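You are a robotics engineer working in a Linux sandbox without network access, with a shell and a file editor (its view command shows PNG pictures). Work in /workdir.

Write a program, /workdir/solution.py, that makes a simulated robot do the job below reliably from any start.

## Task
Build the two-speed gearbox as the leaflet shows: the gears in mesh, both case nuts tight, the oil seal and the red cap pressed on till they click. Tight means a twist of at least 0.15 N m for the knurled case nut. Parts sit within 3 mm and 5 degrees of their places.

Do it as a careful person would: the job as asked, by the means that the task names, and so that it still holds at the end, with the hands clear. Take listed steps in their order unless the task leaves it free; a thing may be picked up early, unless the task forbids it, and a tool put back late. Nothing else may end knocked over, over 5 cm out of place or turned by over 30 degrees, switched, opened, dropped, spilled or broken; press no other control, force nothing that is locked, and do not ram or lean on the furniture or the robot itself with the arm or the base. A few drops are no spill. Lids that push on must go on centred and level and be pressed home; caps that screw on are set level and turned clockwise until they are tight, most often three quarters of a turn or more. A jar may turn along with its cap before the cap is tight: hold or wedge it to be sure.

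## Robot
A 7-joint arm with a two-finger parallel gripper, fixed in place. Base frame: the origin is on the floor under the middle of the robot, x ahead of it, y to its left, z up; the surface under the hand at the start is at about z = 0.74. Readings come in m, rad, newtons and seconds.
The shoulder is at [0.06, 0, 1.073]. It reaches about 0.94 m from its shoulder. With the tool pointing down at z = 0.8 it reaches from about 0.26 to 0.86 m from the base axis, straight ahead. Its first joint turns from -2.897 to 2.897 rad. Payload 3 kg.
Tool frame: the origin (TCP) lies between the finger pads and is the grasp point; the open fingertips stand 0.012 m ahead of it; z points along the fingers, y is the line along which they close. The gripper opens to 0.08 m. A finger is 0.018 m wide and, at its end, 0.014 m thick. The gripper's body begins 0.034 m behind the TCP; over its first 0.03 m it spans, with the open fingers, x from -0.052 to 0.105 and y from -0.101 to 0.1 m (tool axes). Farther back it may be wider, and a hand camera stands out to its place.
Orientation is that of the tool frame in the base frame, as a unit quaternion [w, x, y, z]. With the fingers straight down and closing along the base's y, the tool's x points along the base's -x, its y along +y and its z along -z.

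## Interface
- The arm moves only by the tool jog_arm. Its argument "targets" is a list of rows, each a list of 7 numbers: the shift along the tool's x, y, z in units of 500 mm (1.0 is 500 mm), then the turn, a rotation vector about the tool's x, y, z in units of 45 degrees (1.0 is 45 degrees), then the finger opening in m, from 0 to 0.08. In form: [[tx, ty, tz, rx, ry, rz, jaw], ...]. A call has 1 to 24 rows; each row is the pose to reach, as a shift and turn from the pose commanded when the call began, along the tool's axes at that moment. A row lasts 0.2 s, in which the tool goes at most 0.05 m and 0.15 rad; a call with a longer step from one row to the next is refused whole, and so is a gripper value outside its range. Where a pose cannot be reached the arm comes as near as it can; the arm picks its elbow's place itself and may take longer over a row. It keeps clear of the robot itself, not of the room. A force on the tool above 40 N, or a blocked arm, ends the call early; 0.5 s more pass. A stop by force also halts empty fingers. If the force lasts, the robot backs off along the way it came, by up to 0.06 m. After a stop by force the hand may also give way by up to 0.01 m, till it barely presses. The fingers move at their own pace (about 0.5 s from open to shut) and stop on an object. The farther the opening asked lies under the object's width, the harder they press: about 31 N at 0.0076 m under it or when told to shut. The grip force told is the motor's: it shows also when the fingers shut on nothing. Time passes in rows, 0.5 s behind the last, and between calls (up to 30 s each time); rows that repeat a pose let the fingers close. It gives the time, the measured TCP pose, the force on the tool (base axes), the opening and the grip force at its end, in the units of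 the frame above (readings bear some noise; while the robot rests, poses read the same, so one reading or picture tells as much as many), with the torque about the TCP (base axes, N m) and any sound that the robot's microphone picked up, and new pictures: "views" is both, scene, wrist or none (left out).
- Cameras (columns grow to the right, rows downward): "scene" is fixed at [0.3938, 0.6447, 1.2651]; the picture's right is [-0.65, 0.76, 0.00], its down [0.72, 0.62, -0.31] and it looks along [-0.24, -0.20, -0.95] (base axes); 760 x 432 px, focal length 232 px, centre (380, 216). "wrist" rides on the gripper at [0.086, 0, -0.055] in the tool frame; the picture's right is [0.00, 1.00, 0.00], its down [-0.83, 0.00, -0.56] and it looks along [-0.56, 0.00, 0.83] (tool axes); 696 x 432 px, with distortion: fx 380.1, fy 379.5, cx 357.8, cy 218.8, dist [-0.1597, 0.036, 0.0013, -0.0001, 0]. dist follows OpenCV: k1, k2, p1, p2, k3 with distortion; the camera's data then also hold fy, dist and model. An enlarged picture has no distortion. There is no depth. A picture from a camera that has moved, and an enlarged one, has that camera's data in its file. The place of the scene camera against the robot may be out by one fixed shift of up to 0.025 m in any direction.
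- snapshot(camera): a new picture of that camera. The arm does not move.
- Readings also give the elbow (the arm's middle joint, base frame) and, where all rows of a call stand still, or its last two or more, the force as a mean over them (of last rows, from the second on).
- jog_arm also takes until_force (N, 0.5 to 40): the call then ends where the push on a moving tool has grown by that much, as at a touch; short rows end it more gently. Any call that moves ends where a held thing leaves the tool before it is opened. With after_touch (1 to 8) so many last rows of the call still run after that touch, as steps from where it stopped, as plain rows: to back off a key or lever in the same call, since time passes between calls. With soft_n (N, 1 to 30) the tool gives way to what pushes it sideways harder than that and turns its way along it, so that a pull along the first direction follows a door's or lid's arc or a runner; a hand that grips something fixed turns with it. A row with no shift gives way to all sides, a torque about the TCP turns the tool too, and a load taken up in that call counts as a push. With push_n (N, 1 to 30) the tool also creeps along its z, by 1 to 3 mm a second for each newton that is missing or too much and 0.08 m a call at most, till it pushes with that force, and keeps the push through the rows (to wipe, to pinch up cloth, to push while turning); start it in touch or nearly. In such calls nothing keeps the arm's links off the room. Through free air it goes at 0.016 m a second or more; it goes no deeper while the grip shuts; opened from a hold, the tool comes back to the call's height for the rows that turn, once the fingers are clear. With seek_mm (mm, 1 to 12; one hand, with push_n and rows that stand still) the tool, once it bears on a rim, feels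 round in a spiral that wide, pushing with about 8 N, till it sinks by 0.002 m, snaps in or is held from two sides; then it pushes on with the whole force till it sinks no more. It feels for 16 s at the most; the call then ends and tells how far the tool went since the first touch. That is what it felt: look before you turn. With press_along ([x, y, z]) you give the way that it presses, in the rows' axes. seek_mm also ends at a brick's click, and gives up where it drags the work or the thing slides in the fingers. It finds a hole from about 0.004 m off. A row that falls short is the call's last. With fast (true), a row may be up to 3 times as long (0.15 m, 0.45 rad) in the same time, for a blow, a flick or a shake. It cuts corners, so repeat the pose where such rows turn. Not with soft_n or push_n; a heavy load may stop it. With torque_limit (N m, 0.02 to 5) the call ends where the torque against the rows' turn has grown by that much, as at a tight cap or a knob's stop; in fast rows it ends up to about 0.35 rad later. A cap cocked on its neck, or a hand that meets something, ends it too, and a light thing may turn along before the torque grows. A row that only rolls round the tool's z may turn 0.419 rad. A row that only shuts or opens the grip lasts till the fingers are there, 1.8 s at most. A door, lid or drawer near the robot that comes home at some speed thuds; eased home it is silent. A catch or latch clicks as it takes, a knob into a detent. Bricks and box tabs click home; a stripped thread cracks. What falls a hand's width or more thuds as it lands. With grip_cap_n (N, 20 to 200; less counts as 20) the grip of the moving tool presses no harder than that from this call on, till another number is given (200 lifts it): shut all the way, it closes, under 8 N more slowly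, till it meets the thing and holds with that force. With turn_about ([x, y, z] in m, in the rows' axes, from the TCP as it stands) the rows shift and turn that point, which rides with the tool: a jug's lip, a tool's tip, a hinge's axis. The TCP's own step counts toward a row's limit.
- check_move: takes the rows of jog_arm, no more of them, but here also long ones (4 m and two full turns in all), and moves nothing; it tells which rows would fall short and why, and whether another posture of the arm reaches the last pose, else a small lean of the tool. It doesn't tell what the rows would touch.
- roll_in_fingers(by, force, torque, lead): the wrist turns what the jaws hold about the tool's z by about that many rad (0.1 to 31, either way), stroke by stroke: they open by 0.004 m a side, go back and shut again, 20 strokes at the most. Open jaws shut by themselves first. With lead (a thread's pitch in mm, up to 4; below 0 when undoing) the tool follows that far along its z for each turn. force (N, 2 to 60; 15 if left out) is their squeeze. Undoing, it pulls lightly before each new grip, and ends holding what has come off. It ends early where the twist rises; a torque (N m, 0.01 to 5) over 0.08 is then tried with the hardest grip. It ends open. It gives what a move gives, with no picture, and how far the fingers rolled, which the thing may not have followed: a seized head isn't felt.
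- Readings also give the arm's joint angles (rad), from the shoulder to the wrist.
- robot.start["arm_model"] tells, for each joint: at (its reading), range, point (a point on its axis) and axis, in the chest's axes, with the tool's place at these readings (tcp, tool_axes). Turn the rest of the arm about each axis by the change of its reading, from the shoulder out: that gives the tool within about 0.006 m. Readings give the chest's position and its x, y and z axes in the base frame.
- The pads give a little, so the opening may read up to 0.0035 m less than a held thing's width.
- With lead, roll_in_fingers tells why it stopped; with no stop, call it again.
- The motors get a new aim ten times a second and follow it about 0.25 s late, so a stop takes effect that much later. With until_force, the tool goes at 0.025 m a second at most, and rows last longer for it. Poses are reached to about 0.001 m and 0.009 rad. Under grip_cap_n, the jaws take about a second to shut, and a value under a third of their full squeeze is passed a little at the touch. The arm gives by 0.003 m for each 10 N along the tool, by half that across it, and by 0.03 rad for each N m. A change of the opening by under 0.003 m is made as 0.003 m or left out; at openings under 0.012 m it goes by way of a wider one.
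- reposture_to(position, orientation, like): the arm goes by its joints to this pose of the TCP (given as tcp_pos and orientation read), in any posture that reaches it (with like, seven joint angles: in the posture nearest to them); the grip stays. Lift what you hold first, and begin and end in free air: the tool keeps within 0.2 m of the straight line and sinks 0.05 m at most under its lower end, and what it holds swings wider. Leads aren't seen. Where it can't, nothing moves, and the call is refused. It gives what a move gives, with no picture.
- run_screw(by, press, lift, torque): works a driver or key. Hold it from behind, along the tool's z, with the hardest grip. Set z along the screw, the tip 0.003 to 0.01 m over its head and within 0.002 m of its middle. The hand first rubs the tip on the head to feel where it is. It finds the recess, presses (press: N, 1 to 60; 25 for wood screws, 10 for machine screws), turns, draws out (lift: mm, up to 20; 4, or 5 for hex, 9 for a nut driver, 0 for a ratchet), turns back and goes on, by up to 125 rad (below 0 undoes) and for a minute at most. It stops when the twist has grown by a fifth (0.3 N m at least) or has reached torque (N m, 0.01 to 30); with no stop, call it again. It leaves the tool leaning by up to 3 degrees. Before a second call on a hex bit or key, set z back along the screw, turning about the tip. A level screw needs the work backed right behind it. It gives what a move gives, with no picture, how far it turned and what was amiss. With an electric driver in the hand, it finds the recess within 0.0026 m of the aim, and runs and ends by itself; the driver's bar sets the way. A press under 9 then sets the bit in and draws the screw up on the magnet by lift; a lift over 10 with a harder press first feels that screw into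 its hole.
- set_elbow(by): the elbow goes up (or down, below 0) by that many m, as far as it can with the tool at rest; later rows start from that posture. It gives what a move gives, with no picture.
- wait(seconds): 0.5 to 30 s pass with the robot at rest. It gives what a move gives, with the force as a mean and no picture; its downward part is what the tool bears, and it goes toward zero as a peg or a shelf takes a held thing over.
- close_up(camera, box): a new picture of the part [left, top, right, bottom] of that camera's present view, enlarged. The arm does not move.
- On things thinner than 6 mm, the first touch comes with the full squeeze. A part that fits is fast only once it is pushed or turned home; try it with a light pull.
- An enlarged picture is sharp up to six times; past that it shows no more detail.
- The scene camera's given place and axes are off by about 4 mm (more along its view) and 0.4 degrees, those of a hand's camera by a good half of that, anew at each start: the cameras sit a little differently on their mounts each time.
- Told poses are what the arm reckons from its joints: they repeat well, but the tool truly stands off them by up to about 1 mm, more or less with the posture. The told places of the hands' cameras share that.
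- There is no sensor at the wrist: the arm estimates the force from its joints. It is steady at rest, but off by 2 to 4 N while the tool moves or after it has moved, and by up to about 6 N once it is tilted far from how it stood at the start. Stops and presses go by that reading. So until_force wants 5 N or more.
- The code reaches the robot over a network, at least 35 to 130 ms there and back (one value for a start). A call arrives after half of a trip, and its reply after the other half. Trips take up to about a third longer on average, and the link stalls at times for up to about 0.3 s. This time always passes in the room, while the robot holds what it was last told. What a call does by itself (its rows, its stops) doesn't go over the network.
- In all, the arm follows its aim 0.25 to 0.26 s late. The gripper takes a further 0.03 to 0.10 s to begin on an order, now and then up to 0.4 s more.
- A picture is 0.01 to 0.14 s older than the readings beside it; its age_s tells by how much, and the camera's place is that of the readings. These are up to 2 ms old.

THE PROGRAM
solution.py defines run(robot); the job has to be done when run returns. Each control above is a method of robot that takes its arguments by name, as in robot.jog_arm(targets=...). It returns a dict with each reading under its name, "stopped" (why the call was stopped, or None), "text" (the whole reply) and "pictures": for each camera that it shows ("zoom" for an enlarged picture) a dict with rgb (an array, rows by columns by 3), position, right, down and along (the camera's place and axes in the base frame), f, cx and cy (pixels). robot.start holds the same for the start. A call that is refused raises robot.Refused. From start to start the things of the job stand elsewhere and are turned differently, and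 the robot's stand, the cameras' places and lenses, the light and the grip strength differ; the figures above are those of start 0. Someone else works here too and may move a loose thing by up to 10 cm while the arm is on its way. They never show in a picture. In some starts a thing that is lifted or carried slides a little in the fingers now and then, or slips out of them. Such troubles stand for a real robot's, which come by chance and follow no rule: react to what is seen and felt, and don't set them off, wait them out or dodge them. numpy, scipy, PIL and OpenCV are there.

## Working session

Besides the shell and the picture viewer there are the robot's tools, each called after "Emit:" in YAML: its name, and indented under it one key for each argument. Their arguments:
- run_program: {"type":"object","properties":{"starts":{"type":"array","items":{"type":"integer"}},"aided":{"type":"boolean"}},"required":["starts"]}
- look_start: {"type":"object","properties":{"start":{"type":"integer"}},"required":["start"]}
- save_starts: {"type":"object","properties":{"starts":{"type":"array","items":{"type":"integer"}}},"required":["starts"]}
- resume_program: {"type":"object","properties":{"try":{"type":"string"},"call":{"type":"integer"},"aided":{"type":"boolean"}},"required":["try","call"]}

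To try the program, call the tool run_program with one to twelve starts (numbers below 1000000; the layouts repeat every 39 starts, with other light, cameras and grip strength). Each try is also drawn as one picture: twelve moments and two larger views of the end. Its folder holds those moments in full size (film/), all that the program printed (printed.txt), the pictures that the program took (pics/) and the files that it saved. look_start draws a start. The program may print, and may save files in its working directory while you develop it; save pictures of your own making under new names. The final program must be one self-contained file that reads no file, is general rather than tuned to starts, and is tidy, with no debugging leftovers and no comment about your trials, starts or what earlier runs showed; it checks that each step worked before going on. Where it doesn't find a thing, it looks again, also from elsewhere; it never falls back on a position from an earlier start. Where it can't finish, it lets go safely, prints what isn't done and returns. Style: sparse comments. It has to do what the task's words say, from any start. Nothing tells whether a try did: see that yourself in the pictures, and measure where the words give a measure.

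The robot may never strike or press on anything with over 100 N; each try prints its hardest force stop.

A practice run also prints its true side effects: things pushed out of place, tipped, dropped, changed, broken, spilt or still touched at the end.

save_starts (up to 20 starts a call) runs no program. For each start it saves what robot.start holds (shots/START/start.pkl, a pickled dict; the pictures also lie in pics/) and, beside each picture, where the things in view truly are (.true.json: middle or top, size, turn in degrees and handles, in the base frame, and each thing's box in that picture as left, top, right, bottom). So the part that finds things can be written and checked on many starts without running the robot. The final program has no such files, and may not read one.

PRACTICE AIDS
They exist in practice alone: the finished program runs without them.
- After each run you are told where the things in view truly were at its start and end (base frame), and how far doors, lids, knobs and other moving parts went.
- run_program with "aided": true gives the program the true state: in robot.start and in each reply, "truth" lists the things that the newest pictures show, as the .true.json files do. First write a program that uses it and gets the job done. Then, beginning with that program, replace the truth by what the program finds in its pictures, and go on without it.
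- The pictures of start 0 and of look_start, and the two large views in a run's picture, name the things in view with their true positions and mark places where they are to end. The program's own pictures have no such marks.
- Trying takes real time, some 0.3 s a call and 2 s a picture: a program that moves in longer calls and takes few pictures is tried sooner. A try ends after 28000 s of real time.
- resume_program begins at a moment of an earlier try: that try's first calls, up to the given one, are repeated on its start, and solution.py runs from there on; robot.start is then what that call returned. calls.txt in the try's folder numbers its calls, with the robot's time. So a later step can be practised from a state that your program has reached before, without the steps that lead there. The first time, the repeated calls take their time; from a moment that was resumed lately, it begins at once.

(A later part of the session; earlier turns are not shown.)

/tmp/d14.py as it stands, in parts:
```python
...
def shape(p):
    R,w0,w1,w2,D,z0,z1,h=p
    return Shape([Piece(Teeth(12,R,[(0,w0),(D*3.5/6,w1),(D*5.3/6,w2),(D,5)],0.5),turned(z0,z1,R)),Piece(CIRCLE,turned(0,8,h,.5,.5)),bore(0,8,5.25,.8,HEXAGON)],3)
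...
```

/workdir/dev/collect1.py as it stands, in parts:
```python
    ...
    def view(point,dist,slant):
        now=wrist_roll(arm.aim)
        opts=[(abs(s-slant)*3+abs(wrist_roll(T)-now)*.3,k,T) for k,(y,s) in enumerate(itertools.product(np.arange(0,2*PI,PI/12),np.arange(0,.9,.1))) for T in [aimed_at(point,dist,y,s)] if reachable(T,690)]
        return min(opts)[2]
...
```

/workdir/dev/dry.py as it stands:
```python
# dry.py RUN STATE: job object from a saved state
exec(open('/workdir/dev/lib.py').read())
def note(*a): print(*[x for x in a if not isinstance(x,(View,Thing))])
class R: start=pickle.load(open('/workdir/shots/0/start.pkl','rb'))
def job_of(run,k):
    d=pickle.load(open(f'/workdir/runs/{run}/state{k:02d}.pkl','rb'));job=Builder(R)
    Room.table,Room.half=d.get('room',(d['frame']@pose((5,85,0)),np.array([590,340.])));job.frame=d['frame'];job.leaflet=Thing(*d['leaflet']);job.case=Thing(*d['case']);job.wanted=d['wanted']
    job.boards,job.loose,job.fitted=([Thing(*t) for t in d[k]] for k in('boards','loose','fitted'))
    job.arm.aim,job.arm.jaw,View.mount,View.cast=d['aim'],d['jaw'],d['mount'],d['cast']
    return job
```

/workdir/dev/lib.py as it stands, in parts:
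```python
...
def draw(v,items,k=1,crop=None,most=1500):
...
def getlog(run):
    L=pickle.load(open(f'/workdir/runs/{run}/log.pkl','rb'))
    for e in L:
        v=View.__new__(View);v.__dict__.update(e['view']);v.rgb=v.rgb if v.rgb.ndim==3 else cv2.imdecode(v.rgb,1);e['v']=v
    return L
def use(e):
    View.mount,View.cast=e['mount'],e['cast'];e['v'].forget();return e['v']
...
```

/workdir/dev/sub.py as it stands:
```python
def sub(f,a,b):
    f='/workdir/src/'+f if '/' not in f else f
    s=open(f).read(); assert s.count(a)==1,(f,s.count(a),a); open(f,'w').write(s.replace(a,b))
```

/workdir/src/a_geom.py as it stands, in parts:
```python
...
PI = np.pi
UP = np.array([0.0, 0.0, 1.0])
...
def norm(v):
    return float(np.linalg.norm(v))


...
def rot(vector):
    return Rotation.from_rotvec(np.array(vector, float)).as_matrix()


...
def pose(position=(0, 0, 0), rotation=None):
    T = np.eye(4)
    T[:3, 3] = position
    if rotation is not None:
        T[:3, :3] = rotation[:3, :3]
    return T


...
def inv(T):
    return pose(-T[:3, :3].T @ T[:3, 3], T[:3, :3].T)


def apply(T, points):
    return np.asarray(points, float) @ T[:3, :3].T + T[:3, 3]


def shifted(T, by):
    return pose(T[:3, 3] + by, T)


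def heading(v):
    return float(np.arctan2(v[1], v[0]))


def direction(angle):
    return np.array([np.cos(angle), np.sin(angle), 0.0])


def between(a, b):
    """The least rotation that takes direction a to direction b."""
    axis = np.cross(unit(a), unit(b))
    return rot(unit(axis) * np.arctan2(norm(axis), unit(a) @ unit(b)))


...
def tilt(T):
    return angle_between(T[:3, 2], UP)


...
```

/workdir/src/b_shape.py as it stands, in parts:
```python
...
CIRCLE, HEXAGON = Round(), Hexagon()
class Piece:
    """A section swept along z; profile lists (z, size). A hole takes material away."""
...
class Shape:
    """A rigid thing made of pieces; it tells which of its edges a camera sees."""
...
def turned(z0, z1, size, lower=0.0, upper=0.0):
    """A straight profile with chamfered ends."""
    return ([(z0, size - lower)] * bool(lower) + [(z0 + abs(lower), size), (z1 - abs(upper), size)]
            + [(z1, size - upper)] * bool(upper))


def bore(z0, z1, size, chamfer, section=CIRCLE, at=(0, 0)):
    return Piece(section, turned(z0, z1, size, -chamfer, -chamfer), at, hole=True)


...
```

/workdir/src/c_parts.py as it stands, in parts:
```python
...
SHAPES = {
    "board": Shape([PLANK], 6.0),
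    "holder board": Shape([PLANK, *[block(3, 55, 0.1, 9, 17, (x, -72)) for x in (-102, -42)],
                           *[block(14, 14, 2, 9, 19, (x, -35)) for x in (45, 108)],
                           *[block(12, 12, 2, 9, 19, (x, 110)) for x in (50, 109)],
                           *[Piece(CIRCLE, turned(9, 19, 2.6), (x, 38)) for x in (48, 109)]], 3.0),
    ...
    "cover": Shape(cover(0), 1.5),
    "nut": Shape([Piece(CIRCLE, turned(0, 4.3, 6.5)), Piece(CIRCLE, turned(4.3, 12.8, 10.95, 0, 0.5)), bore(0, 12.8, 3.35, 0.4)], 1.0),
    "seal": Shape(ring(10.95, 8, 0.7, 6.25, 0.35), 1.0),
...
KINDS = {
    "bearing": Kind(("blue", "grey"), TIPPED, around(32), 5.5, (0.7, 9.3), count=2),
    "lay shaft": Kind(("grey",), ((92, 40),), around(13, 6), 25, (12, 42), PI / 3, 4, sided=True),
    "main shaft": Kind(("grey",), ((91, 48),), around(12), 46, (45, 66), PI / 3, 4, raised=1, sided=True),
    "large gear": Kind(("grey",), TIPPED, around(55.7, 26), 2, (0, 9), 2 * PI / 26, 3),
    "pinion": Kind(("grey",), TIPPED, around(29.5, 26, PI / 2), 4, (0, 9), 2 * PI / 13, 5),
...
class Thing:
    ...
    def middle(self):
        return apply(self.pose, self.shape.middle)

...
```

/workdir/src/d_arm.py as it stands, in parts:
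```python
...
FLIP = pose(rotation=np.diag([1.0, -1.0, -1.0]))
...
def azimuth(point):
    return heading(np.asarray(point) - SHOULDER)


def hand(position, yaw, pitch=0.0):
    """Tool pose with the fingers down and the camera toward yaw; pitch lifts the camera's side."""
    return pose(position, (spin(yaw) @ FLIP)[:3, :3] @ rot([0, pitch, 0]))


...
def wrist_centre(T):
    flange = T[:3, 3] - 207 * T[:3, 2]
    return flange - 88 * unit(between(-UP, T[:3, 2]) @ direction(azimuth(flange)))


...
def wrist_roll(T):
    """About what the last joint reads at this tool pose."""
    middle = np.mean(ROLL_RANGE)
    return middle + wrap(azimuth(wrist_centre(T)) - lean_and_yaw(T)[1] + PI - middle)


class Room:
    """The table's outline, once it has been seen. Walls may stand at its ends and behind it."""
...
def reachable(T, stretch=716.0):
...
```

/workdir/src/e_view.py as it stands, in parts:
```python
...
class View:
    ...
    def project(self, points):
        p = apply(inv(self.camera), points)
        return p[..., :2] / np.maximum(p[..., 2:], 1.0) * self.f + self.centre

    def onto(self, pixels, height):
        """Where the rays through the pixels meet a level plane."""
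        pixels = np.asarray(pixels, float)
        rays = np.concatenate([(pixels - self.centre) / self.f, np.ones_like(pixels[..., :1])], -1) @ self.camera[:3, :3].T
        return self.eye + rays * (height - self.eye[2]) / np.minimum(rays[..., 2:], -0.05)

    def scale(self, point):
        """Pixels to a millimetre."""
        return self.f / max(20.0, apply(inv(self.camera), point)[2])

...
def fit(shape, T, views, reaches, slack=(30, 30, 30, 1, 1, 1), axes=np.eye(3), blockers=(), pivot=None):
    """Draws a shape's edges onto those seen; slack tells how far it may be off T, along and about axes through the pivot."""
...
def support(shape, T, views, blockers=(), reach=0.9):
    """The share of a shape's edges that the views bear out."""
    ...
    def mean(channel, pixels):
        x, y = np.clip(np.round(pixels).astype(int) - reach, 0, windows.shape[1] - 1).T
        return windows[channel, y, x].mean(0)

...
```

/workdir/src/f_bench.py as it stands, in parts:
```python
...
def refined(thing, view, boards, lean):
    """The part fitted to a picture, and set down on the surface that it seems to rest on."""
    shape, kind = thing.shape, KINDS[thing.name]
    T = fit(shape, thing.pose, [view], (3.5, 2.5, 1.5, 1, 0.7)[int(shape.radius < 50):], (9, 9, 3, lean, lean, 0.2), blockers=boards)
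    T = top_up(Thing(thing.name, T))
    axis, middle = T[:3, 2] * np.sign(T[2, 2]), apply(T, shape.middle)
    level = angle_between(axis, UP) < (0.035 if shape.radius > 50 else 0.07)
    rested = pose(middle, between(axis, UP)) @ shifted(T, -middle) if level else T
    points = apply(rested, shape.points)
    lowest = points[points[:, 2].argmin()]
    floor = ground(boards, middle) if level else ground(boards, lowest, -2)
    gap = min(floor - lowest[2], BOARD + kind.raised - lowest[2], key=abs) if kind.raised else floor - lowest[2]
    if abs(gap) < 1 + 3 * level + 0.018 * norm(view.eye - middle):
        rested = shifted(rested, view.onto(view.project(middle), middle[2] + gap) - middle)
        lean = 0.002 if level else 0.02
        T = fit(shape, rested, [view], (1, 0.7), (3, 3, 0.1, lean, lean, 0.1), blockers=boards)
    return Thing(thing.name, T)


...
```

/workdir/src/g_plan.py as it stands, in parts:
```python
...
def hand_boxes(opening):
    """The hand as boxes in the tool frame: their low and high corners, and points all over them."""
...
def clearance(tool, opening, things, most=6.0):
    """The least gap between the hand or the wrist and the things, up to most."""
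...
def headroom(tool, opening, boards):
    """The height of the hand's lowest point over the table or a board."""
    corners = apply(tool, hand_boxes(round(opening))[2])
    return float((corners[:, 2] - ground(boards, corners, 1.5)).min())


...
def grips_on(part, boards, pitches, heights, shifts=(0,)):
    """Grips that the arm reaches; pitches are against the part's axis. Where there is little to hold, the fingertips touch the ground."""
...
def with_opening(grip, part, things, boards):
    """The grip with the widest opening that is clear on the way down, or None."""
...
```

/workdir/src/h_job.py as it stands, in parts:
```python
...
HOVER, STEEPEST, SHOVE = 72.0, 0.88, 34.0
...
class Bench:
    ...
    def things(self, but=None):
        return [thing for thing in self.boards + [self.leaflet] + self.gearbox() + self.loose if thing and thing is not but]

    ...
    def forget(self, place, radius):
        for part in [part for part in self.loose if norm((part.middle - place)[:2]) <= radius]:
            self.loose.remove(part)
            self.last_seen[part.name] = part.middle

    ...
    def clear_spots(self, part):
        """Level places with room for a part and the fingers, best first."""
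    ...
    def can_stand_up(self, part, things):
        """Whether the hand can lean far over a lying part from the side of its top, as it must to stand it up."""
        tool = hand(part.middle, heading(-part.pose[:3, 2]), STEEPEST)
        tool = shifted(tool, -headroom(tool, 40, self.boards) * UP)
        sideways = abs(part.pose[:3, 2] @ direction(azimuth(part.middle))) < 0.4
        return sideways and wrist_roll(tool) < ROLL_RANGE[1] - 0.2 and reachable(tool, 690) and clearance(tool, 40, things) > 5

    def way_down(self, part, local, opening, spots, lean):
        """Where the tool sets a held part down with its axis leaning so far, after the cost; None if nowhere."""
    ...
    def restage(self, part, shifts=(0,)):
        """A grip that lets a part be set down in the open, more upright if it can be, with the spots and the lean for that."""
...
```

View /workdir/v/m1.png

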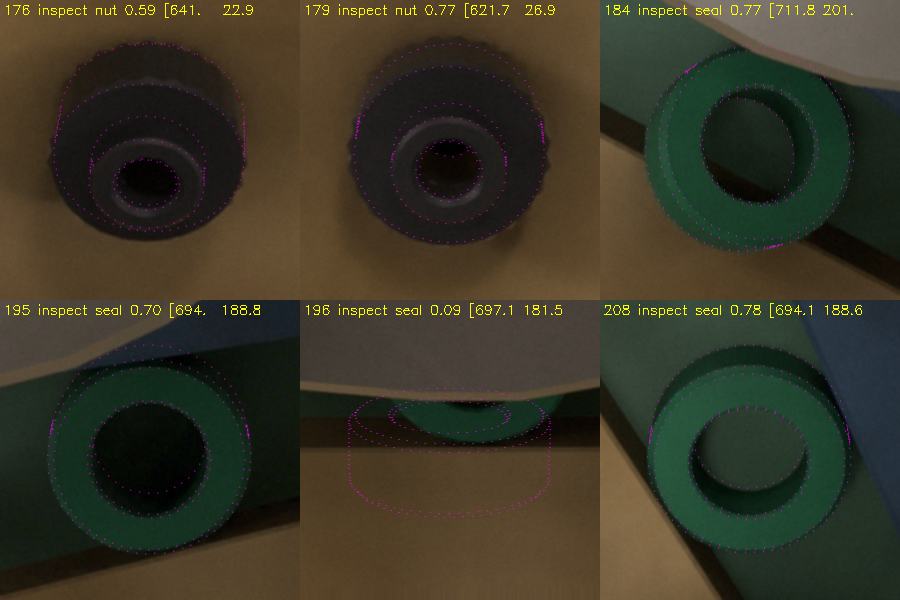

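```bash
cd /workdir && cat > dev/t_nut.py <<'E'
exec(open('/workdir/dev/dry.py').read())
L=getlog('038_start4');job=job_of('038_start4',16);ims=[]
for i in (143,151,162,170,172,174,175,176,177,179):
    e=L[i];v=use(e);sh=SHAPES['nut'];T=e['pose']
    out=[]
    for _ in range(4): T=fit(sh,T,[v],(1.5,1,.7),(9,9,9,.1,.1,.2))
    t=Thing('nut',T);print(i,e['text'][:50],'free',t.middle,np.degrees(tilt(T)).round(),support(sh,T,[v]).round(2),'eye',v.eye,'f',v.scale(t.middle)*norm(v.eye-t.middle))
    if i in(174,179):
        m=Thing('nut',e['pose']).middle;U=shifted(e['pose'],v.onto(v.project(m),755.4)-m)
        ims.append(draw(v,[(sh,U)],2,(m,18,450)))
cv2.imwrite('v/m1.png',np.hstack(ims)[...,::-1])
E
python3 dev/t_nut.py; cat runs/038_start4/printed.txt | tail -5; sed -n 1,240p src/e_view.py
```

```text
1197 ==== state 20  t=2492 cpu=805 | 25 troubles; failed [16, 17]
# ---------------------------------------------------------------- seeing

TINTS = {"wood": (0.17, -0.37), "table": (-0.25, -0.21), "grey": (0.0, -0.06), "brass": (0.22, -0.7),
         "bronze": (0.55, -0.55), "brown": (0.37, -0.38), "green": (-0.43, -0.34), "deep green": (-0.65, -0.24),
         "blue": (-0.22, 0.27), "red": (0.85, -0.05)}


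class View:
    """An undistorted picture. mount corrects the camera's told place on the hand; cast is the light's colour."""
    mount, cast = np.eye(4), np.zeros(2)

    def __init__(self, picture, tool=None, opening=80.0):
        self.rgb, self.opening = picture["rgb"], opening
        self.f, self.centre = float(picture["f"]), np.array([picture["cx"], picture["cy"]]) - 0.5
        axes = Rotation.from_matrix(np.c_[picture["right"], picture["down"], picture["along"]]).as_matrix()
        self.tool = None if tool is None else pose(tool[:3, 3], axes @ CAMERA[:3, :3].T)
        self.told = pose(1000 * np.asarray(picture["position"]), axes) if tool is None else self.tool @ CAMERA
        self.forget()

    def forget(self):
        self.size = np.array(self.rgb.shape[1::-1])
        self.log = np.log(self.rgb.astype(np.float32) + 14)
        self.tensors, self.tints = {}, None

    def cropped(self, point, half, scale):
        """The part round a point, with scale pixels to a millimetre."""
        crop, k, size = copy.copy(self), scale / self.scale(point), 2 * int(half * scale) + 1
        offset = size // 2 - k * self.project(point)
        smooth = cv2.GaussianBlur(self.rgb, (0, 0), 0.4 / k) if k < 0.8 else self.rgb
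        crop.rgb = cv2.warpAffine(smooth, np.c_[k * np.eye(2), offset], (size, size), borderMode=cv2.BORDER_REPLICATE)
        crop.f, crop.centre = k * self.f, k * self.centre + offset
        crop.forget()
        return crop

    def chroma(self):
        smooth = cv2.GaussianBlur(self.log, (0, 0), 0.9)
        return smooth[..., ::2] - smooth[..., 1:2] - View.cast.astype(np.float32)

    def tint(self, *names):
        """How likely each pixel has one of these colours."""
        if self.tints is None:
            red, blue = cv2.split(self.chroma())
            odds = [np.exp(-np.minimum((np.square(red - r) + np.square(blue - b)) / 0.012, 80)) for r, b in TINTS.values()]
            total = sum(odds)
            self.tints = {name: np.uint8(255 * odd / total + 0.5) for name, odd in zip(TINTS, odds)}
        return sum(self.tints[name] / np.float32(255) for name in names)

    @property
    def camera(self):
        return self.told if self.tool is None else self.told @ View.mount

    @property
    def eye(self):
        return self.camera[:3, 3]

    def project(self, points):
        p = apply(inv(self.camera), points)
        return p[..., :2] / np.maximum(p[..., 2:], 1.0) * self.f + self.centre

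    def onto(self, pixels, height):
        """Where the rays through the pixels meet a level plane."""
        pixels = np.asarray(pixels, float)
        rays = np.concatenate([(pixels - self.centre) / self.f, np.ones_like(pixels[..., :1])], -1) @ self.camera[:3, :3].T
        return self.eye + rays * (height - self.eye[2]) / np.minimum(rays[..., 2:], -0.05)

    def scale(self, point):
        """Pixels to a millimetre."""
        return self.f / max(20.0, apply(inv(self.camera), point)[2])

    def shows(self, points, margin=3):
        """Which points are in the picture and not behind a finger."""
        pixels = self.project(points)
        shown = ((pixels > margin) & (pixels < self.size - 1 - margin)).all(-1)
        if self.tool is None:
            return shown
        eye = apply(inv(self.tool), self.eye)
        rays = apply(inv(self.tool), points) - eye
        rays[np.abs(rays) < 1e-6] = 1e-6
        for side in (1, -1):
            for near, far, back, front in ((0.3, 15.5, -9.0, TIP + 0.5), (9.0, 40.0, -45.0, -4.0)):
                a = (np.array([-10, side * (self.opening / 2 + near), back]) - eye) / rays
                b = (np.array([10, side * (self.opening / 2 + far), front]) - eye) / rays
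                enter, leave = np.minimum(a, b).max(-1), np.maximum(a, b).min(-1)
                shown &= (enter > leave) | (enter > 1)
        return shown

    def sample(self, image, pixels):
        pixels = np.asarray(pixels, np.float32)
        flat = pixels.reshape(-1, 1, 2) if pixels.ndim < 3 else pixels
        values = cv2.remap(image, flat[..., 0], flat[..., 1], cv2.INTER_LINEAR, borderMode=cv2.BORDER_REPLICATE)
        return values.reshape(pixels.shape[:-1] + image.shape[2:])

    def tensor(self, blur):
        if blur not in self.tensors:
            smooth = cv2.GaussianBlur(self.log, (0, 0), blur)
            gx, gy = (cv2.Sobel(smooth, -1, *order) * (blur / 8) for order in ((1, 0), (0, 1)))
            self.tensors[blur] = np.dstack([(gx * gx).sum(2), (gx * gy).sum(2), (gy * gy).sum(2)])
        return self.tensors[blur]

    def normals(self, points, tangents):
        along = unit(self.project(points + 0.1 * tangents) - self.project(points))
        return np.c_[-along[:, 1], along[:, 0]]

    def match(self, points, tangents, reach):
        """For each model edge point: its normal, the way to the likeliest edge along it, and that edge's strength."""
        n = self.normals(points, tangents)
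        blur = 0.9 if reach < 6 else 1.4 if reach < 14 else 2.5
        step = 0.6 * blur
        ways = np.arange(-int(reach / step) - 1, int(reach / step) + 2) * step
        J = self.sample(self.tensor(blur), self.project(points)[:, None] + n[:, None] * ways[:, None])
        across = J[..., 0] * n[:, :1] ** 2 + 2 * J[..., 1] * n[:, :1] * n[:, 1:] + J[..., 2] * n[:, 1:] ** 2
        edge = np.sqrt(np.maximum(3 * across - 2 * (J[..., 0] + J[..., 2]), 0))
        a, b, c = edge[:, :-2], edge[:, 1:-1], edge[:, 2:]
        strength = b * b / (b * b + 0.025 ** 2) * ((b >= a) & (b > c))
        best = np.arange(len(n)), np.argmax(strength * np.exp(-2 * (ways[1:-1] / reach) ** 2), 1)
        finer = np.clip(0.5 * (a - c)[best] / np.minimum((a - 2 * b + c)[best], -1e-9), -0.5, 0.5)
        return n, ways[1:-1][best[1]] + step * finer, strength[best]


def in_sight(view, points, blockers):
    shown = view.shows(points)
    for other in blockers:
        shown[shown] = ~other.shape.hides(apply(inv(other.pose), points[shown]), apply(inv(other.pose), view.eye))
    return shown


def edge_terms(view, shape, T, reach, blockers=(), most=700):
    """Visible edge points, the pixel gradient along each one's normal, the way to the seen edge, its strength."""
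    points, tangents = shape.edges(apply(inv(T), view.eye), most)
    points, tangents = apply(T, points), tangents @ T[:3, :3].T
    shown = in_sight(view, points, blockers)
    points, tangents = points[shown], tangents[shown]
    if len(points) < 8:
        return np.zeros((0, 3)), np.zeros((0, 3)), np.zeros(0), np.zeros(0)
    n, ways, strength = view.match(points, tangents, max(2.0, reach * view.scale(points.mean(0))))
    p = apply(inv(view.camera), points)
    gradient = np.c_[n, -np.sum(n * p[:, :2], 1) / p[:, 2]] * (view.f / p[:, 2:])
    return points, gradient @ view.camera[:3, :3].T, ways, strength


def robust_step(rows, ways, weights, cuts, prior, pull):
    step = np.zeros(rows.shape[1])
    for _ in range(6):
        w = weights / (1 + ((ways - rows @ step) / cuts) ** 2)
        step = np.linalg.solve(rows.T @ (rows * w[:, None]) + prior, rows.T @ (w * ways) + prior @ pull)
    return step


def nudged(T, step, about):
    return pose(about + step[:3], rot(step[3:6])) @ shifted(T, -about)


def fit(shape, T, views, reaches, slack=(30, 30, 30, 1, 1, 1), axes=np.eye(3), blockers=(), pivot=None):
    """Draws a shape's edges onto those seen; slack tells how far it may be off T, along and about axes through the pivot."""
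    start, frame, pivot = T, np.kron(np.eye(2), axes[:3, :3]), shape.middle if pivot is None else pivot
    prior = frame @ np.diag(1 / np.square(slack)) @ frame.T
    for reach in reaches:
        middle, stack = apply(T, pivot), []
        for view in views:
            points, gradient, ways, strength = edge_terms(view, shape, T, reach, blockers)
            cut = np.full(len(ways), max(0.6, reach * view.scale(middle) / 4))
            stack.append((np.c_[gradient, np.cross(points - middle, gradient)], ways, strength * 60 / (len(ways) + 30) / cut ** 2, cut))
        pull = np.r_[apply(start, pivot) - middle, rotvec(start @ inv(T))]
        T = nudged(T, robust_step(*map(np.concatenate, zip(*stack)), prior, pull), middle)
    return T


def support(shape, T, views, blockers=(), reach=0.9):
    """The share of a shape's edges that the views bear out."""
    shares = []
    for view in views:
        ways, strength = edge_terms(view, shape, T, reach, blockers)[2:]
        shares += list(strength * np.exp(-(ways / max(1.2, 0.45 * reach * view.scale(T[:3, 3]))) ** 2))
    return float(np.sum(shares) / (len(shares) + 8))


def calibrate(shape, T, views):
    """Finds the camera's true place on the hand together with the pose of a thing that stands on the table."""
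    slack = np.r_[30, 30, 0.3, 0.002, 0.002, 1, 3, 3, 5, 0.006, 0.006, 0.006, np.full(3 * len(views), 0.3)]
    total, terms = np.zeros(len(slack)), []
    for view in views:
        own = search(view, shape, ("grey", "blue"), [T @ spin(turn) for turn in (0, -0.02, 0.02)], 12)[0]
        own = fit(shape, own, [view], (4, 3, 2, 1.5, 1, 0.8, 0.6), (9, 9, 9, 0.02, 0.02, 0.1))
        points, gradient, ways, strength = edge_terms(view, shape, own, 0.6, most=2500)
        terms.append((apply(inv(own), points), apply(inv(view.camera), points), gradient @ view.camera[:3, :3], ways, strength))
    for cut in (30, 5, 1, 0.7):
        stack = []
        for k, (view, (model, seen, slope, ways, strength)) in enumerate(zip(views, terms)):
            points, gradient = apply(T, model), slope @ view.camera[:3, :3].T
            each = np.zeros((len(ways), len(views), 3))
            each[:, k] = gradient
            rows = np.c_[gradient, np.cross(points - T[:3, 3], gradient), -slope, -np.cross(seen, slope), each.reshape(len(ways), -1)]
            ways = ways + np.sum(slope * (seen - apply(inv(view.camera), points)), 1)
            stack.append((rows, ways, strength * 500 / (len(ways) + 30), np.full(len(ways), cut)))
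        step = robust_step(*map(np.concatenate, zip(*stack)), np.diag(slack ** -2.0), -total)
        total[:12] += step[:12]
        T = nudged(T, step, T[:3, 3])
        View.mount = View.mount @ pose(step[6:9], rot(step[9:12]))
    return T


def search(view, shape, colours, poses, radius, explained=()):
    """Slides each pose across the picture by up to radius, blind to the explained edge points; returns each one's best place, best first."""
    middle = apply(poses[0], shape.middle)
    scale = np.clip(34 / shape.extent, 0.7, 2.4)
    crop = view.cropped(middle, 1.5 * shape.extent + radius + 12, scale)
    J, maps = crop.tensor(0.9).copy(), []
    for x, y in np.round(crop.project(np.reshape(explained, (-1, 3)))).astype(int).tolist():
        cv2.circle(J, (x, y), 2, (0, 0, 0), -1)
    for c, s in (direction(k * PI / 8)[:2] for k in range(8)):
        edge = np.maximum(3 * (J[..., 0] * c * c + 2 * J[..., 1] * c * s + J[..., 2] * s * s) - 2 * (J[..., 0] + J[..., 2]), 0)
        edge = np.float32(edge / (edge + 0.035 ** 2))
        maps.append(0.5 * (edge + cv2.dilate(edge, np.ones((3, 3)))) - 0.6 * cv2.blur(edge, (11, 11)))
    reach = int(radius * scale)
    windows = np.lib.stride_tricks.sliding_window_view(np.array(maps + [crop.tint(*colours)]), (2 * reach + 1,) * 2, (1, 2))

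    def mean(channel, pixels):
        x, y = np.clip(np.round(pixels).astype(int) - reach, 0, windows.shape[1] - 1).T
        return windows[channel, y, x].mean(0)

    found = []
    for T in poses:
        points, tangents = shape.edges(apply(inv(T), view.eye), 300)
        points = apply(T, points)
        n = crop.normals(points, tangents @ T[:3, :3].T)
        score = mean(np.round(np.arctan2(n[:, 1], n[:, 0]) * 8 / PI).astype(int) % 8, crop.project(points))
        score += 0.25 * mean(8, crop.project(apply(T, shape.filling))) - 0.2 * mean(8, surround(crop, shape, T))
        y, x = np.unravel_index(score.argmax(), score.shape)
        middle = apply(T, shape.middle)
        found.append((score.max(), shifted(T, crop.onto(crop.project(middle) + [x - reach, y - reach], middle[2]) - middle)))
    return [T for _, T in sorted(found, key=lambda pair: -pair[0])]


def surround(view, shape, T):
    """Pixels just outside a shape's outline."""
    pixels = view.project(apply(T, shape.points))
    ways = np.array([direction(k * PI / 12)[:2] for k in range(24)])
    return pixels[np.argmax(pixels @ ways.T, 0)] + ways * (1.5 + 1.5 * view.scale(T[:3, 3]))

Traceback (most recent call last):
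  File "/workdir/dev/t_nut.py", line 7, in <module>
    t=Thing('nut',T);print(i,e['text'][:50],'free',t.middle,np.degrees(tilt(T)).round(),support(sh,T,[v]).round(2),'eye',v.eye,'f',v.scale(t.middle)*norm(v.eye-t.middle))
                                                                                        ^^^^^^^^^^^^^^^^^^^^^^^
AttributeError: 'float' object has no attribute 'round'
```

View /workdir/v/m1.png

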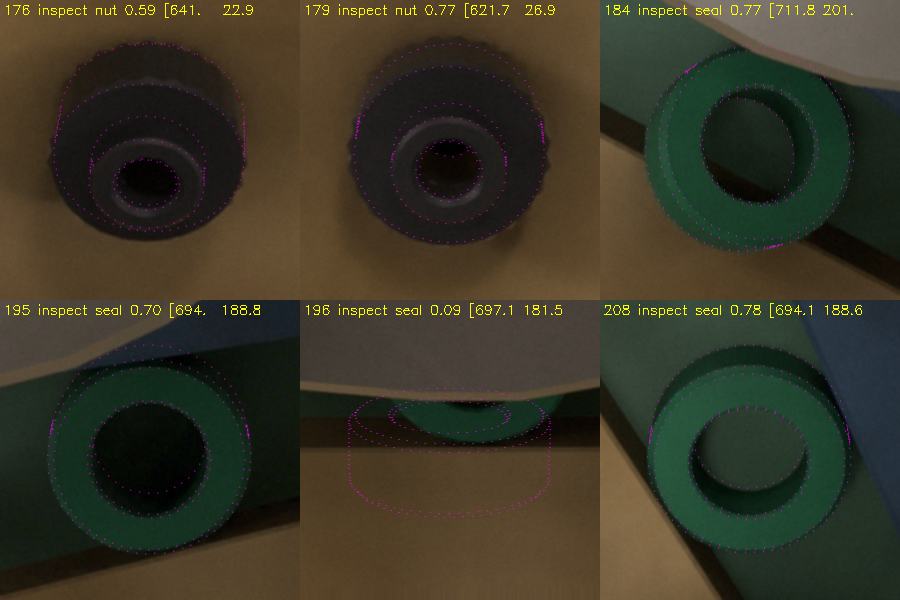

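```bash
cd /workdir && sed -i 's/support(sh,T,\[v\]).round(2)/round(support(sh,T,[v]),2)/' dev/t_nut.py && python3 dev/t_nut.py
```

```text
143 nut 0.68 [485.2 307.5 755.4] tilt 0 free [486.54 306.45 753.1 ] 1.0 0.75 eye [417.48 354.24 878.18] f 1096.0674377243092
151 nut 0.66 [575.3 437.8 755.4] tilt 0 free [575.75 439.27 753.35] 1.0 0.7 eye [548.83 360.86 878.06] f 1095.6443495839474
162 nut 0.65 [639.   19.5 755.4] tilt 0 free [638.42  21.4  752.67] 1.0 0.73 eye [658.81 -59.97 877.59] f 1091.010813502876
170 nut 0.68 [602.6 126.7 746.4] tilt 180 free [602.68 127.12 745.78] 179.0 0.68 eye [582.3   33.8  852.49] f 1080.4058317942495
172 nut 0.66 [638.   20.9 755.4] tilt 180 free [639.66  22.71 751.51] 179.0 0.71 eye [581.01 -37.68 877.28] f 1091.0113906229458
174 nut 0.68 [638.6  20.5 755.4] tilt 180 free [640.3   22.29 751.64] 179.0 0.7 eye [580.11 -37.76 877.62] f 1096.0277219103102
175 nut 0.63 0.10 0.44 0.14 | -0.3 -0.2 0.3 free [638.34  20.04 794.97] 179.0 0.63 eye [579.86 -37.16 852.69] f 1056.1065051516696
176 nut 0.59 [641.   22.9 748.9] tilt 174 free [641.    22.8  748.82] 174.0 0.65 eye [579.1  -37.22 877.76] f 1095.7095001319558
177 nut 0.60 [619.3  28.  748.4] tilt 175 free [618.7   28.41 750.43] 178.0 0.69 eye [571.04  56.2  931.7 ] f 1387.7085886904488
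179 nut 0.77 [621.7  26.9 743.8] tilt 179 free [619.3   28.23 750.32] 178.0 0.69 eye [560.21  62.35 915.44] f 1379.8362659297786
```

View /workdir/v/m1.png

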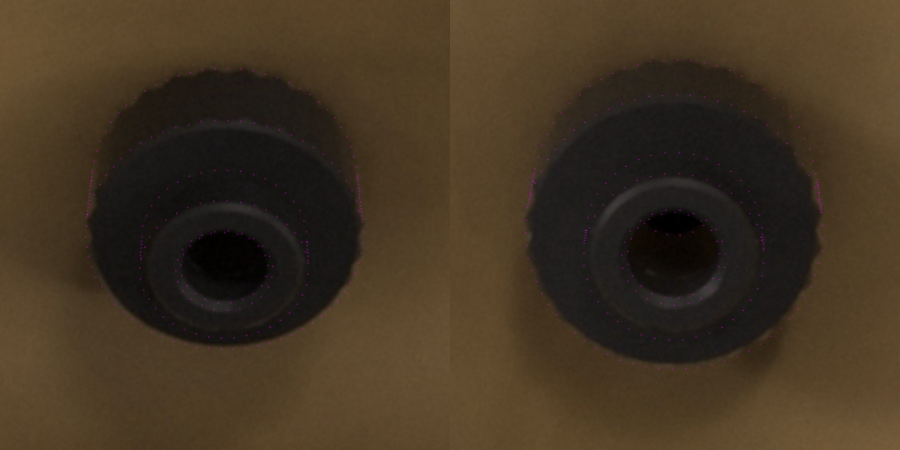

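```bash
cd /workdir && cat > dev/t_bias.py <<'E'
exec(open('/workdir/dev/dry.py').read())
import collections
R_=collections.defaultdict(list);nuts=[]
for run in ('037_start7','037_start11','037_start14','038_start4','038_start12','038_start26'):
    for e in getlog(run):
        if e['what']!='inspect' or float(e['text'].split()[1])<.55 or abs(e['pose'][2,2])<.9995: continue
        v=use(e);sh=SHAPES[e['name']];T=e['pose'];m=apply(T,sh.middle)
        low=apply(T,sh.points)[:,2].min()
        if min(abs(low-740),abs(low-749),abs(low-749-KINDS[e['name']].raised))>.5: continue
        for _ in range(3): T=fit(sh,T,[v],(1,.7),(9,9,9,.002,.002,.2))
        R_[e['name']+' down'*int(T[2,2]<0)].append(100*(norm(apply(T,sh.middle)-v.eye)/norm(m-v.eye)-1))
        if e['name']=='nut': nuts.append(e)
        v.forget()
for k,x in R_.items(): print(k,len(x),'%.1f%% +- %.1f'%(np.median(x),np.std(x)))
for rc,rk,ch in ((6.5,10.95,0),(6.05,10.95,0),(6.05,10.7,0),(6.05,10.7,.4),(6.05,10.8,.4),(6.2,10.8,.4),(5.9,10.75,0)):
    sh=Shape([Piece(CIRCLE, turned(0, 4.3, rc,ch*.7)), Piece(CIRCLE, turned(4.3, 12.8, rk, ch, 0.5)), bore(0, 12.8, 3.35, 0.4)], 1.0);o=[]
    for e in nuts:
        v=use(e);T=e['pose'];m=apply(T,sh.middle);T=fit(sh,T,[v],(1,.7),(3,3,.1,.002,.002,.2));s=support(sh,T,[v])
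        for _ in range(3): T=fit(sh,T,[v],(1,.7),(9,9,9,.002,.002,.2))
        o.append((T[2,2]<0,s,100*(norm(apply(T,sh.middle)-v.eye)/norm(m-v.eye)-1)))
    o=np.array(o);print(rc,rk,ch,'up',o[o[:,0]==0,1:].mean(0),'down',o[o[:,0]==1,1:].mean(0))
E
python3 dev/t_bias.py
```

```text
Traceback (most recent call last):
  File "/workdir/dev/t_bias.py", line 6, in <module>
    if e['what']!='inspect' or float(e['text'].split()[1])<.55 or abs(e['pose'][2,2])<.9995: continue
                               ~~~~~^^^^^^^^^^^^^^^^^^^^^^
ValueError: could not convert string to float: 'shaft'
```

```bash
cd /workdir && sed -i "s/float(e\['text'\].split()\[1\])/float(e['text'][len(e['name']):].split()[0])/" dev/t_bias.py && python3 dev/t_bias.py
```

```text
bearing 14 0.1% +- 0.3
lay shaft 3 1.1% +- 0.6
pinion 5 0.7% +- 0.5
spacer 10 0.0% +- 0.5
selector ring 9 -0.1% +- 0.5
large brass gear 9 0.5% +- 0.4
washer 8 -0.1% +- 0.3
dowel 17 1.7% +- 0.7
gasket 11 0.2% +- 0.2
nut 15 0.5% +- 0.7
seal 20 -0.4% +- 0.3
sprocket 13 -0.8% +- 0.6
cap 7 0.2% +- 0.5
small brass gear 7 0.5% +- 0.2
cover 5 -0.2% +- 0.1
large gear 4 0.5% +- 0.2
nut down 3 2.9% +- 1.1
cap down 2 -0.8% +- 0.6
main shaft 14 0.5% +- 0.2
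6.5 10.95 0 up [0.75 0.48] down [0.61 2.17]
6.05 10.95 0 up [0.75 0.48] down [0.69 1.72]
6.05 10.7 0 up [ 0.69 -1.57] down [ 0.75 -0.16]
6.05 10.7 0.4 up [ 0.68 -1.73] down [ 0.73 -1.07]
6.05 10.8 0.4 up [ 0.74 -0.85] down [ 0.75 -0.34]
6.2 10.8 0.4 up [ 0.74 -0.85] down [ 0.74 -0.1 ]
5.9 10.75 0 up [ 0.72 -1.15] down [0.74 0.06]
```

```bash
cd /workdir && cat > dev/e1.py <<'E'
exec(open('/workdir/dev/sub.py').read())
sub('c_parts.py','Shape([Piece(CIRCLE, turned(0, 4.3, 6.5)), Piece(CIRCLE, turned(4.3, 12.8, 10.95, 0, 0.5)),','Shape([Piece(CIRCLE, turned(0, 4.3, 6.1, 0.3)), Piece(CIRCLE, turned(4.3, 12.8, 10.87, 0.4, 0.5)),')
sub('f_bench.py','if abs(gap) < 1 + 3 * level + 0.018 * norm(view.eye - middle):','if abs(gap) < 1 + 3 * level + 0.018 * norm(view.eye - middle) or (level and gap > 0):')
E
python3 dev/e1.py; cat > dev/t_down.py <<'E'
exec(open('/workdir/dev/dry.py').read())
job=job_of('038_start4',16);L=getlog('038_start4')
nut=next(t for t in job.loose if t.name=='nut');nut.pose=L[174]['pose']
print([ (t.name,t.middle.round()) for t in job.things()],Room.table[:3,3],Room.half,np.degrees(heading(Room.table[:3,0])))
spots=job.clear_spots(nut);print(np.array(spots).round())
t=time.time();plan=job.restage(nut);print(plan[1][1],plan[0].cost,time.time()-t)
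grips=list(grips_on(nut,job.boards,np.radians(np.arange(-180,180,5)),np.linspace(5.4,11.6,6)));print(len(grips))
seen=set()
for g in grips:
    key=tuple(np.round(np.r_[inv(g.local)[::2, 2] * 30, inv(g.local)[::2, 3]]))
    if key in seen: continue
    seen.add(key);T=nut.pose@g.local
    w=[job.way_down(nut,g.local,34,spots[:n],PI/2) for n in(4,10)]
    if w[1]: print(key,round(np.degrees(tilt(T@FLIP))),[x and round(x[0],1) for x in w],bool(with_opening(g,nut,job.things(but=nut),job.boards)))
print(len(seen))
E
python3 dev/t_down.py
```

```text
[('holder board', array([397., 408., 754.])), ('gear board', array([765.,  33., 753.])), ('leaflet', array([714., 379., 748.])), ('closed case', array([616., 244., 793.])), ('main shaft', array([604., 259., 812.])), ('nut', array([653., 199., 828.])), ('seal', array([712., 201., 749.])), ('cap', array([591.,  89., 748.])), ('sprocket', array([771., -67., 756.])), ('nut', array([639.,  21., 755.]))] [650.63 283.12 740.  ] [601.04 347.37] -45.00000000000001
[[638.  20. 749.]
 [667.  77. 749.]
 [681. -22. 749.]
 [709.  34. 749.]
 [709. 119. 749.]
 [752.  77. 749.]
 [412. 473. 749.]
 [370. 515. 749.]
 [766. 148. 749.]
 [808.  77. 749.]]
3.141592653589793 1.4654985910413 7.298316240310669
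2120
20
```

```bash
cd /workdir && cat >> dev/t_down.py <<'E'
seen=set()
for g in grips:
    key=tuple(np.round(np.r_[inv(g.local)[::2, 2] * 30, inv(g.local)[::2, 3]]).tolist())
    if key in seen: continue
    seen.add(key);T=nut.pose@g.local;o=[]
    for side in(1,-1):
        tool = pose(rotation=between((FLIP @ inv(g.local))[:3, 2], rot([0, side * PI/2, 0]) @ UP)) @ FLIP
        points = apply(tool @ inv(g.local), nut.shape.points)
        tool = shifted(tool, -np.r_[points[:, :2].mean(0), points[:, 2].min()])
        o+=[round(tool[2,2],2),round(apply(tool, hand_boxes(34)[2])[:, 2].min(),1)]
    print(key,round(np.degrees(tilt(T@FLIP))),np.array(o))
for s in spots:
    print(s,[int(job.can_stand_up(Thing('nut',pose(s+11*UP,rot(direction(a)*PI/2))@pose(-nut.shape.middle)),job.things(but=nut))) for a in np.arange(16)*PI/8])
E
python3 dev/t_down.py | tail -30
```

```text
(-0.0, 30.0, -0.0, 0.0) 0 [ -0.  -44.2  -0.  -91.9]
(-3.0, 30.0, -0.0, 1.0) 5 [  0.09 -66.6   -0.09 -86.5 ]
(-5.0, 30.0, -0.0, 2.0) 10 [  0.17 -88.5   -0.17 -80.4 ]
(-8.0, 29.0, -1.0, 2.0) 15 [   0.26 -109.6    -0.26  -73.6 ]
(-10.0, 28.0, -1.0, 3.0) 20 [   0.34 -129.8    -0.34  -66.2 ]
(-13.0, 27.0, -1.0, 3.0) 25 [   0.42 -148.9    -0.42  -58.2 ]
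(-15.0, 26.0, -2.0, 3.0) 30 [   0.5 -166.8   -0.5  -49.6]
(-17.0, 25.0, -2.0, 3.0) 35 [   0.57 -183.4    -0.57  -40.6 ]
(-19.0, 23.0, -2.0, 3.0) 40 [   0.64 -198.4    -0.64  -31.2 ]
(-21.0, 21.0, -1.0, 1.0) 45 [   0.71 -211.9    -0.71  -21.5 ]
(-23.0, 19.0, -1.0, 1.0) 50 [   0.77 -223.7    -0.77  -11.9 ]
(15.0, 26.0, 2.0, 3.0) 30 [  -0.5  -11.5    0.5 -166.8]
(13.0, 27.0, 1.0, 3.0) 25 [  -0.42  -17.1     0.42 -148.9 ]
(10.0, 28.0, 1.0, 3.0) 20 [  -0.34  -22.5     0.34 -129.8 ]
(8.0, 29.0, 1.0, 2.0) 15 [  -0.26  -27.6     0.26 -114.3 ]
(5.0, 30.0, 0.0, 2.0) 10 [  -0.17  -32.5     0.17 -107.7 ]
(3.0, 30.0, 0.0, 1.0) 5 [  -0.09  -37.      0.09 -100.2 ]
(19.0, 23.0, 2.0, 3.0) 40 [  -0.64   -3.8     0.64 -198.4 ]
(17.0, 25.0, 2.0, 3.0) 35 [  -0.57   -5.6     0.57 -183.3 ]
(-25.0, 17.0, -1.0, 1.0) 55 [   0.82 -233.7    -0.82   -4.2 ]
[638.39  20.3  749.  ] [0, 0, 0, 0, 0, 0, 0, 0, 0, 0, 0, 0, 0, 0, 0, 0]
[666.68  76.86 749.  ] [0, 0, 0, 0, 0, 0, 0, 0, 0, 0, 0, 0, 0, 0, 0, 0]
[680.8  -22.14 749.  ] [0, 0, 0, 0, 0, 0, 0, 0, 0, 0, 0, 0, 0, 0, 0, 0]
[709.1   34.43 749.  ] [0, 0, 0, 0, 0, 0, 0, 0, 0, 0, 0, 0, 0, 0, 0, 0]
[709.12 119.28 749.  ] [0, 0, 0, 0, 0, 0, 0, 0, 0, 0, 0, 0, 0, 0, 0, 0]
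[751.53  76.84 749.  ] [0, 0, 0, 0, 0, 0, 0, 0, 0, 0, 0, 0, 0, 0, 0, 0]
[412.21 472.89 749.  ] [0, 0, 0, 0, 0, 0, 0, 0, 0, 0, 0, 0, 0, 0, 0, 0]
[369.79 515.33 749.  ] [0, 0, 0, 0, 0, 0, 0, 0, 0, 0, 0, 0, 0, 0, 0, 0]
[765.69 147.55 749.  ] [0, 0, 0, 0, 0, 0, 0, 0, 0, 0, 0, 0, 0, 0, 0, 0]
[808.1   76.83 749.  ] [0, 0, 0, 0, 0, 0, 0, 0, 0, 0, 0, 0, 0, 0, 0, 0]
```

```bash
cd /workdir && cat > dev/t_down2.py <<'E'
exec(open('/workdir/dev/dry.py').read())
job=job_of('038_start4',16);nut=next(t for t in job.loose if t.name=='nut');things=job.things(but=nut)
for s in (np.array([638,20,749.]),np.array([412,473,749.]),np.array([300,500,749.])):
  for a in np.arange(16)*PI/8:
    part=Thing('nut',pose(s+11*UP,rot(direction(a)*PI/2))@pose(-nut.shape.middle))
    tool = hand(part.middle, heading(-part.pose[:3, 2]), STEEPEST)
    tool = shifted(tool, -headroom(tool, 40, job.boards) * UP)
    side=part.pose[:3, 2] @ direction(azimuth(part.middle))
    if abs(side)<.6: print(s,round(side,2),round(wrist_roll(tool),2),reachable(tool,690),wrist_centre(tool).round(),[(t.name,round(clearance(tool,40,[t]),1)) for t in things if clearance(tool,40,[t])<6])
E
python3 dev/t_down2.py; grep -n "skin" src/b_shape.py
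```

```text
[638.  20. 749.] -0.03 1.32 True [ 552. -126.  911.] [('gear board', -1.0)]
[638.  20. 749.] 0.35 0.96 True [ 620. -127.  933.] [('gear board', -1.0)]
[638.  20. 749.] 0.41 -0.9 True [621. 163. 936.] [('gear board', -1.0), ('closed case', np.float64(-1.8)), ('nut', np.float64(-6.0))]
[638.  20. 749.] 0.03 -1.25 True [554. 163. 916.] [('gear board', -1.0), ('closed case', np.float64(-0.7)), ('main shaft', np.float64(-9.4)), ('nut', np.float64(-2.2))]
[638.  20. 749.] -0.35 -1.66 True [494. 138. 890.] [('gear board', -1.0), ('closed case', np.float64(-5.1)), ('cap', np.float64(2.0))]
[638.  20. 749.] -0.41 1.73 True [ 493. -102.  885.] [('gear board', -1.0)]
[412. 473. 749.] -0.51 1.86 True [401. 279. 877.] [('holder board', -1.0)]
[412. 473. 749.] -0.15 1.44 True [458. 303. 904.] [('holder board', -1.0), ('closed case', np.float64(4.8))]
[412. 473. 749.] 0.24 1.06 True [505. 350. 927.] [('holder board', -1.0)]
[412. 473. 749.] 0.6 0.72 True [530. 413. 945.] [('holder board', -1.0)]
[412. 473. 749.] 0.51 -0.81 True [305. 561. 941.] [('holder board', -1.0)]
[412. 473. 749.] 0.15 -1.15 True [257. 513. 922.] [('holder board', -1.0)]
[412. 473. 749.] -0.24 -1.54 True [232. 452. 897.] [('holder board', -1.0)]
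[412. 473. 749.] -0.6 -1.98 True [231. 391. 870.] [('holder board', -1.0)]
[300. 500. 749.] -0.33 1.62 True [352. 323. 892.] [('holder board', -1.0)]
[300. 500. 749.] 0.05 1.22 True [399. 369. 917.] [('holder board', -1.0)]
[300. 500. 749.] 0.43 0.87 True [425. 431. 938.] [('holder board', -1.0)]
[300. 500. 749.] 0.33 -0.96 False [157. 539. 933.] [('holder board', -1.0)]
[300. 500. 749.] -0.05 -1.33 False [132. 477. 911.] [('holder board', -1.0)]
[300. 500. 749.] -0.43 -1.74 False [132. 413. 885.] [('holder board', -1.0)]
103:        self.skin = np.vstack(walls + [self.points[::3]])
```

```bash
cd /workdir && sed -n 85,171p src/b_shape.py; sed -n 1,94p src/a_geom.py | grep -n "^def \|^import\|^from"
```

```text
    """A rigid thing made of pieces; it tells which of its edges a camera sees."""

    def __init__(self, pieces, spacing):
        self.pieces, self.spacing = pieces, spacing
        rings = [self.sample(np.c_[o, np.full(len(o), p.z[k])]) for p in pieces for k in p.drawn
                 for o in [p.section.outline(p.size[k]) + p.at]]
        points, tangents = (np.vstack(x) for x in zip(*rings))
        on_surface = ~self.solid(points, 0.15) & self.solid(points, -0.15)
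        self.points, self.tangents = points[on_surface], tangents[on_surface]
        low, high = self.points.min(0), self.points.max(0)
        self.middle, self.height = np.r_[0, 0, low[2] + high[2]] / 2, high[2]
        self.radius = np.linalg.norm(self.points[:, :2], axis=1).max()
        self.extent = np.linalg.norm(self.points - self.middle, axis=1).max()
        scatter = np.random.default_rng(0).uniform(low - 0.1, high + 0.1, (3000, 3))
        self.filling = scatter[self.solid(scatter, 0.4)][:80]
        walls = [self.sample(np.c_[o, np.full(len(o), z)])[0][::2] for p in pieces if not p.hole
                 for z in np.linspace(p.z[0], p.z[-1], 2 + int(np.ptp(p.z) / 8))
                 for o in [p.section.outline(np.interp(z, p.z, p.size)) + p.at]]
        self.skin = np.vstack(walls + [self.points[::3]])

    def sample(self, loop):
        steps = np.roll(loop, -1, 0) - loop
        ends = np.cumsum(np.linalg.norm(steps, axis=1))
        count = max(12, int(ends[-1] / self.spacing))
        along = (np.arange(count) + 0.5) * ends[-1] / count
        k = np.searchsorted(ends, along)
        tangents = unit(steps[k])
        return loop[k] + steps[k] - tangents * (ends[k] - along)[:, None], tangents

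    def solid(self, points, margin=0.0):
        inside = np.zeros(points.shape[:-1], bool)
        for p in self.pieces:
            if p.hole:
                inside &= ~p.contains(points, -margin)
            else:
                inside |= p.contains(points, margin)
        return inside

    def hides(self, points, eye):
        rays = unit(eye - points)
        nearest = np.sum((self.middle - points) * rays, 1)
        half = np.sqrt(np.maximum(self.extent ** 2 + nearest ** 2 - np.sum((self.middle - points) ** 2, 1), 0))
        enter, leave = np.maximum(nearest - half, 0.5), nearest + half
        hidden = leave > enter
        ways = enter[hidden, None] + (leave - enter)[hidden, None] * np.linspace(0, 1, 28) ** 1.7
        hidden[hidden] = self.solid(points[hidden, None] + rays[hidden, None] * ways[..., None], 0.12).any(1)
        return hidden

    def edges(self, eye, most=700):
        """Visible edge points and their tangents; eye is in the shape's frame."""
        points, tangents = [self.points], [self.tangents]
        for p in self.pieces:
            for k in np.flatnonzero((np.diff(p.z) > 2.5) & (np.abs(np.diff(p.size)) < 0.01)):
                z = np.arange(p.z[k] + 0.8, p.z[k + 1] - 0.5, self.spacing / 2)
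                for xy in [] if p.hole else p.section.uprights(p.size[k], eye[:2] - p.at):
                    points.append(np.c_[np.tile(xy + p.at, (len(z), 1)), z])
                    tangents.append(np.tile(UP, (len(z), 1)))
        points, tangents = np.vstack(points), np.vstack(tangents)
        some = np.random.default_rng(0).permutation(len(points))[:most]
        points, tangents = points[some], tangents[some]
        seen = ~self.hides(points, eye) & (np.abs(np.sum(unit(eye - points) * tangents, 1)) < 0.97)
        return points[seen], tangents[seen]


def turned(z0, z1, size, lower=0.0, upper=0.0):
    """A straight profile with chamfered ends."""
    return ([(z0, size - lower)] * bool(lower) + [(z0 + abs(lower), size), (z1 - abs(upper), size)]
            + [(z1, size - upper)] * bool(upper))


def bore(z0, z1, size, chamfer, section=CIRCLE, at=(0, 0)):
    return Piece(section, turned(z0, z1, size, -chamfer, -chamfer), at, hole=True)


def ring(radius, height, chamfer, hole, hole_chamfer):
    return [Piece(CIRCLE, turned(0, height, radius, chamfer, chamfer)), bore(0, height, hole, hole_chamfer)]


def gear(count, hole, section):
    teeth = Teeth(count, count + 2, [(0, 0.3), (2.2, 1.3), (4.3, 1.3)])
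    return [Piece(teeth, turned(0, 9, count + 2)), bore(0, 9, hole, 0.8, section)]


def block(half_x, half_y, corner, z0, z1, at=(0, 0), drawn=None):
    return Piece(Round(half_x - corner, half_y - corner), turned(z0, z1, corner), at, drawn=drawn)


2:import contextlib
3:import copy
4:import functools
5:import itertools
6:from dataclasses import dataclass
8:import cv2
9:import numpy as np
10:from scipy.spatial import KDTree
11:from scipy.spatial.transform import Rotation
19:def unit(v):
24:def norm(v):
28:def wrap(angle, period=2 * PI):
32:def rot(vector):
36:def rotvec(matrix):
40:def pose(position=(0, 0, 0), rotation=None):
48:def spin(angle):
52:def inv(T):
56:def apply(T, points):
60:def shifted(T, by):
64:def heading(v):
68:def direction(angle):
72:def between(a, b):
78:def angle_between(a, b):
82:def tilt(T):
86:def blend(a, b, f):
90:def apart(a, b):
```

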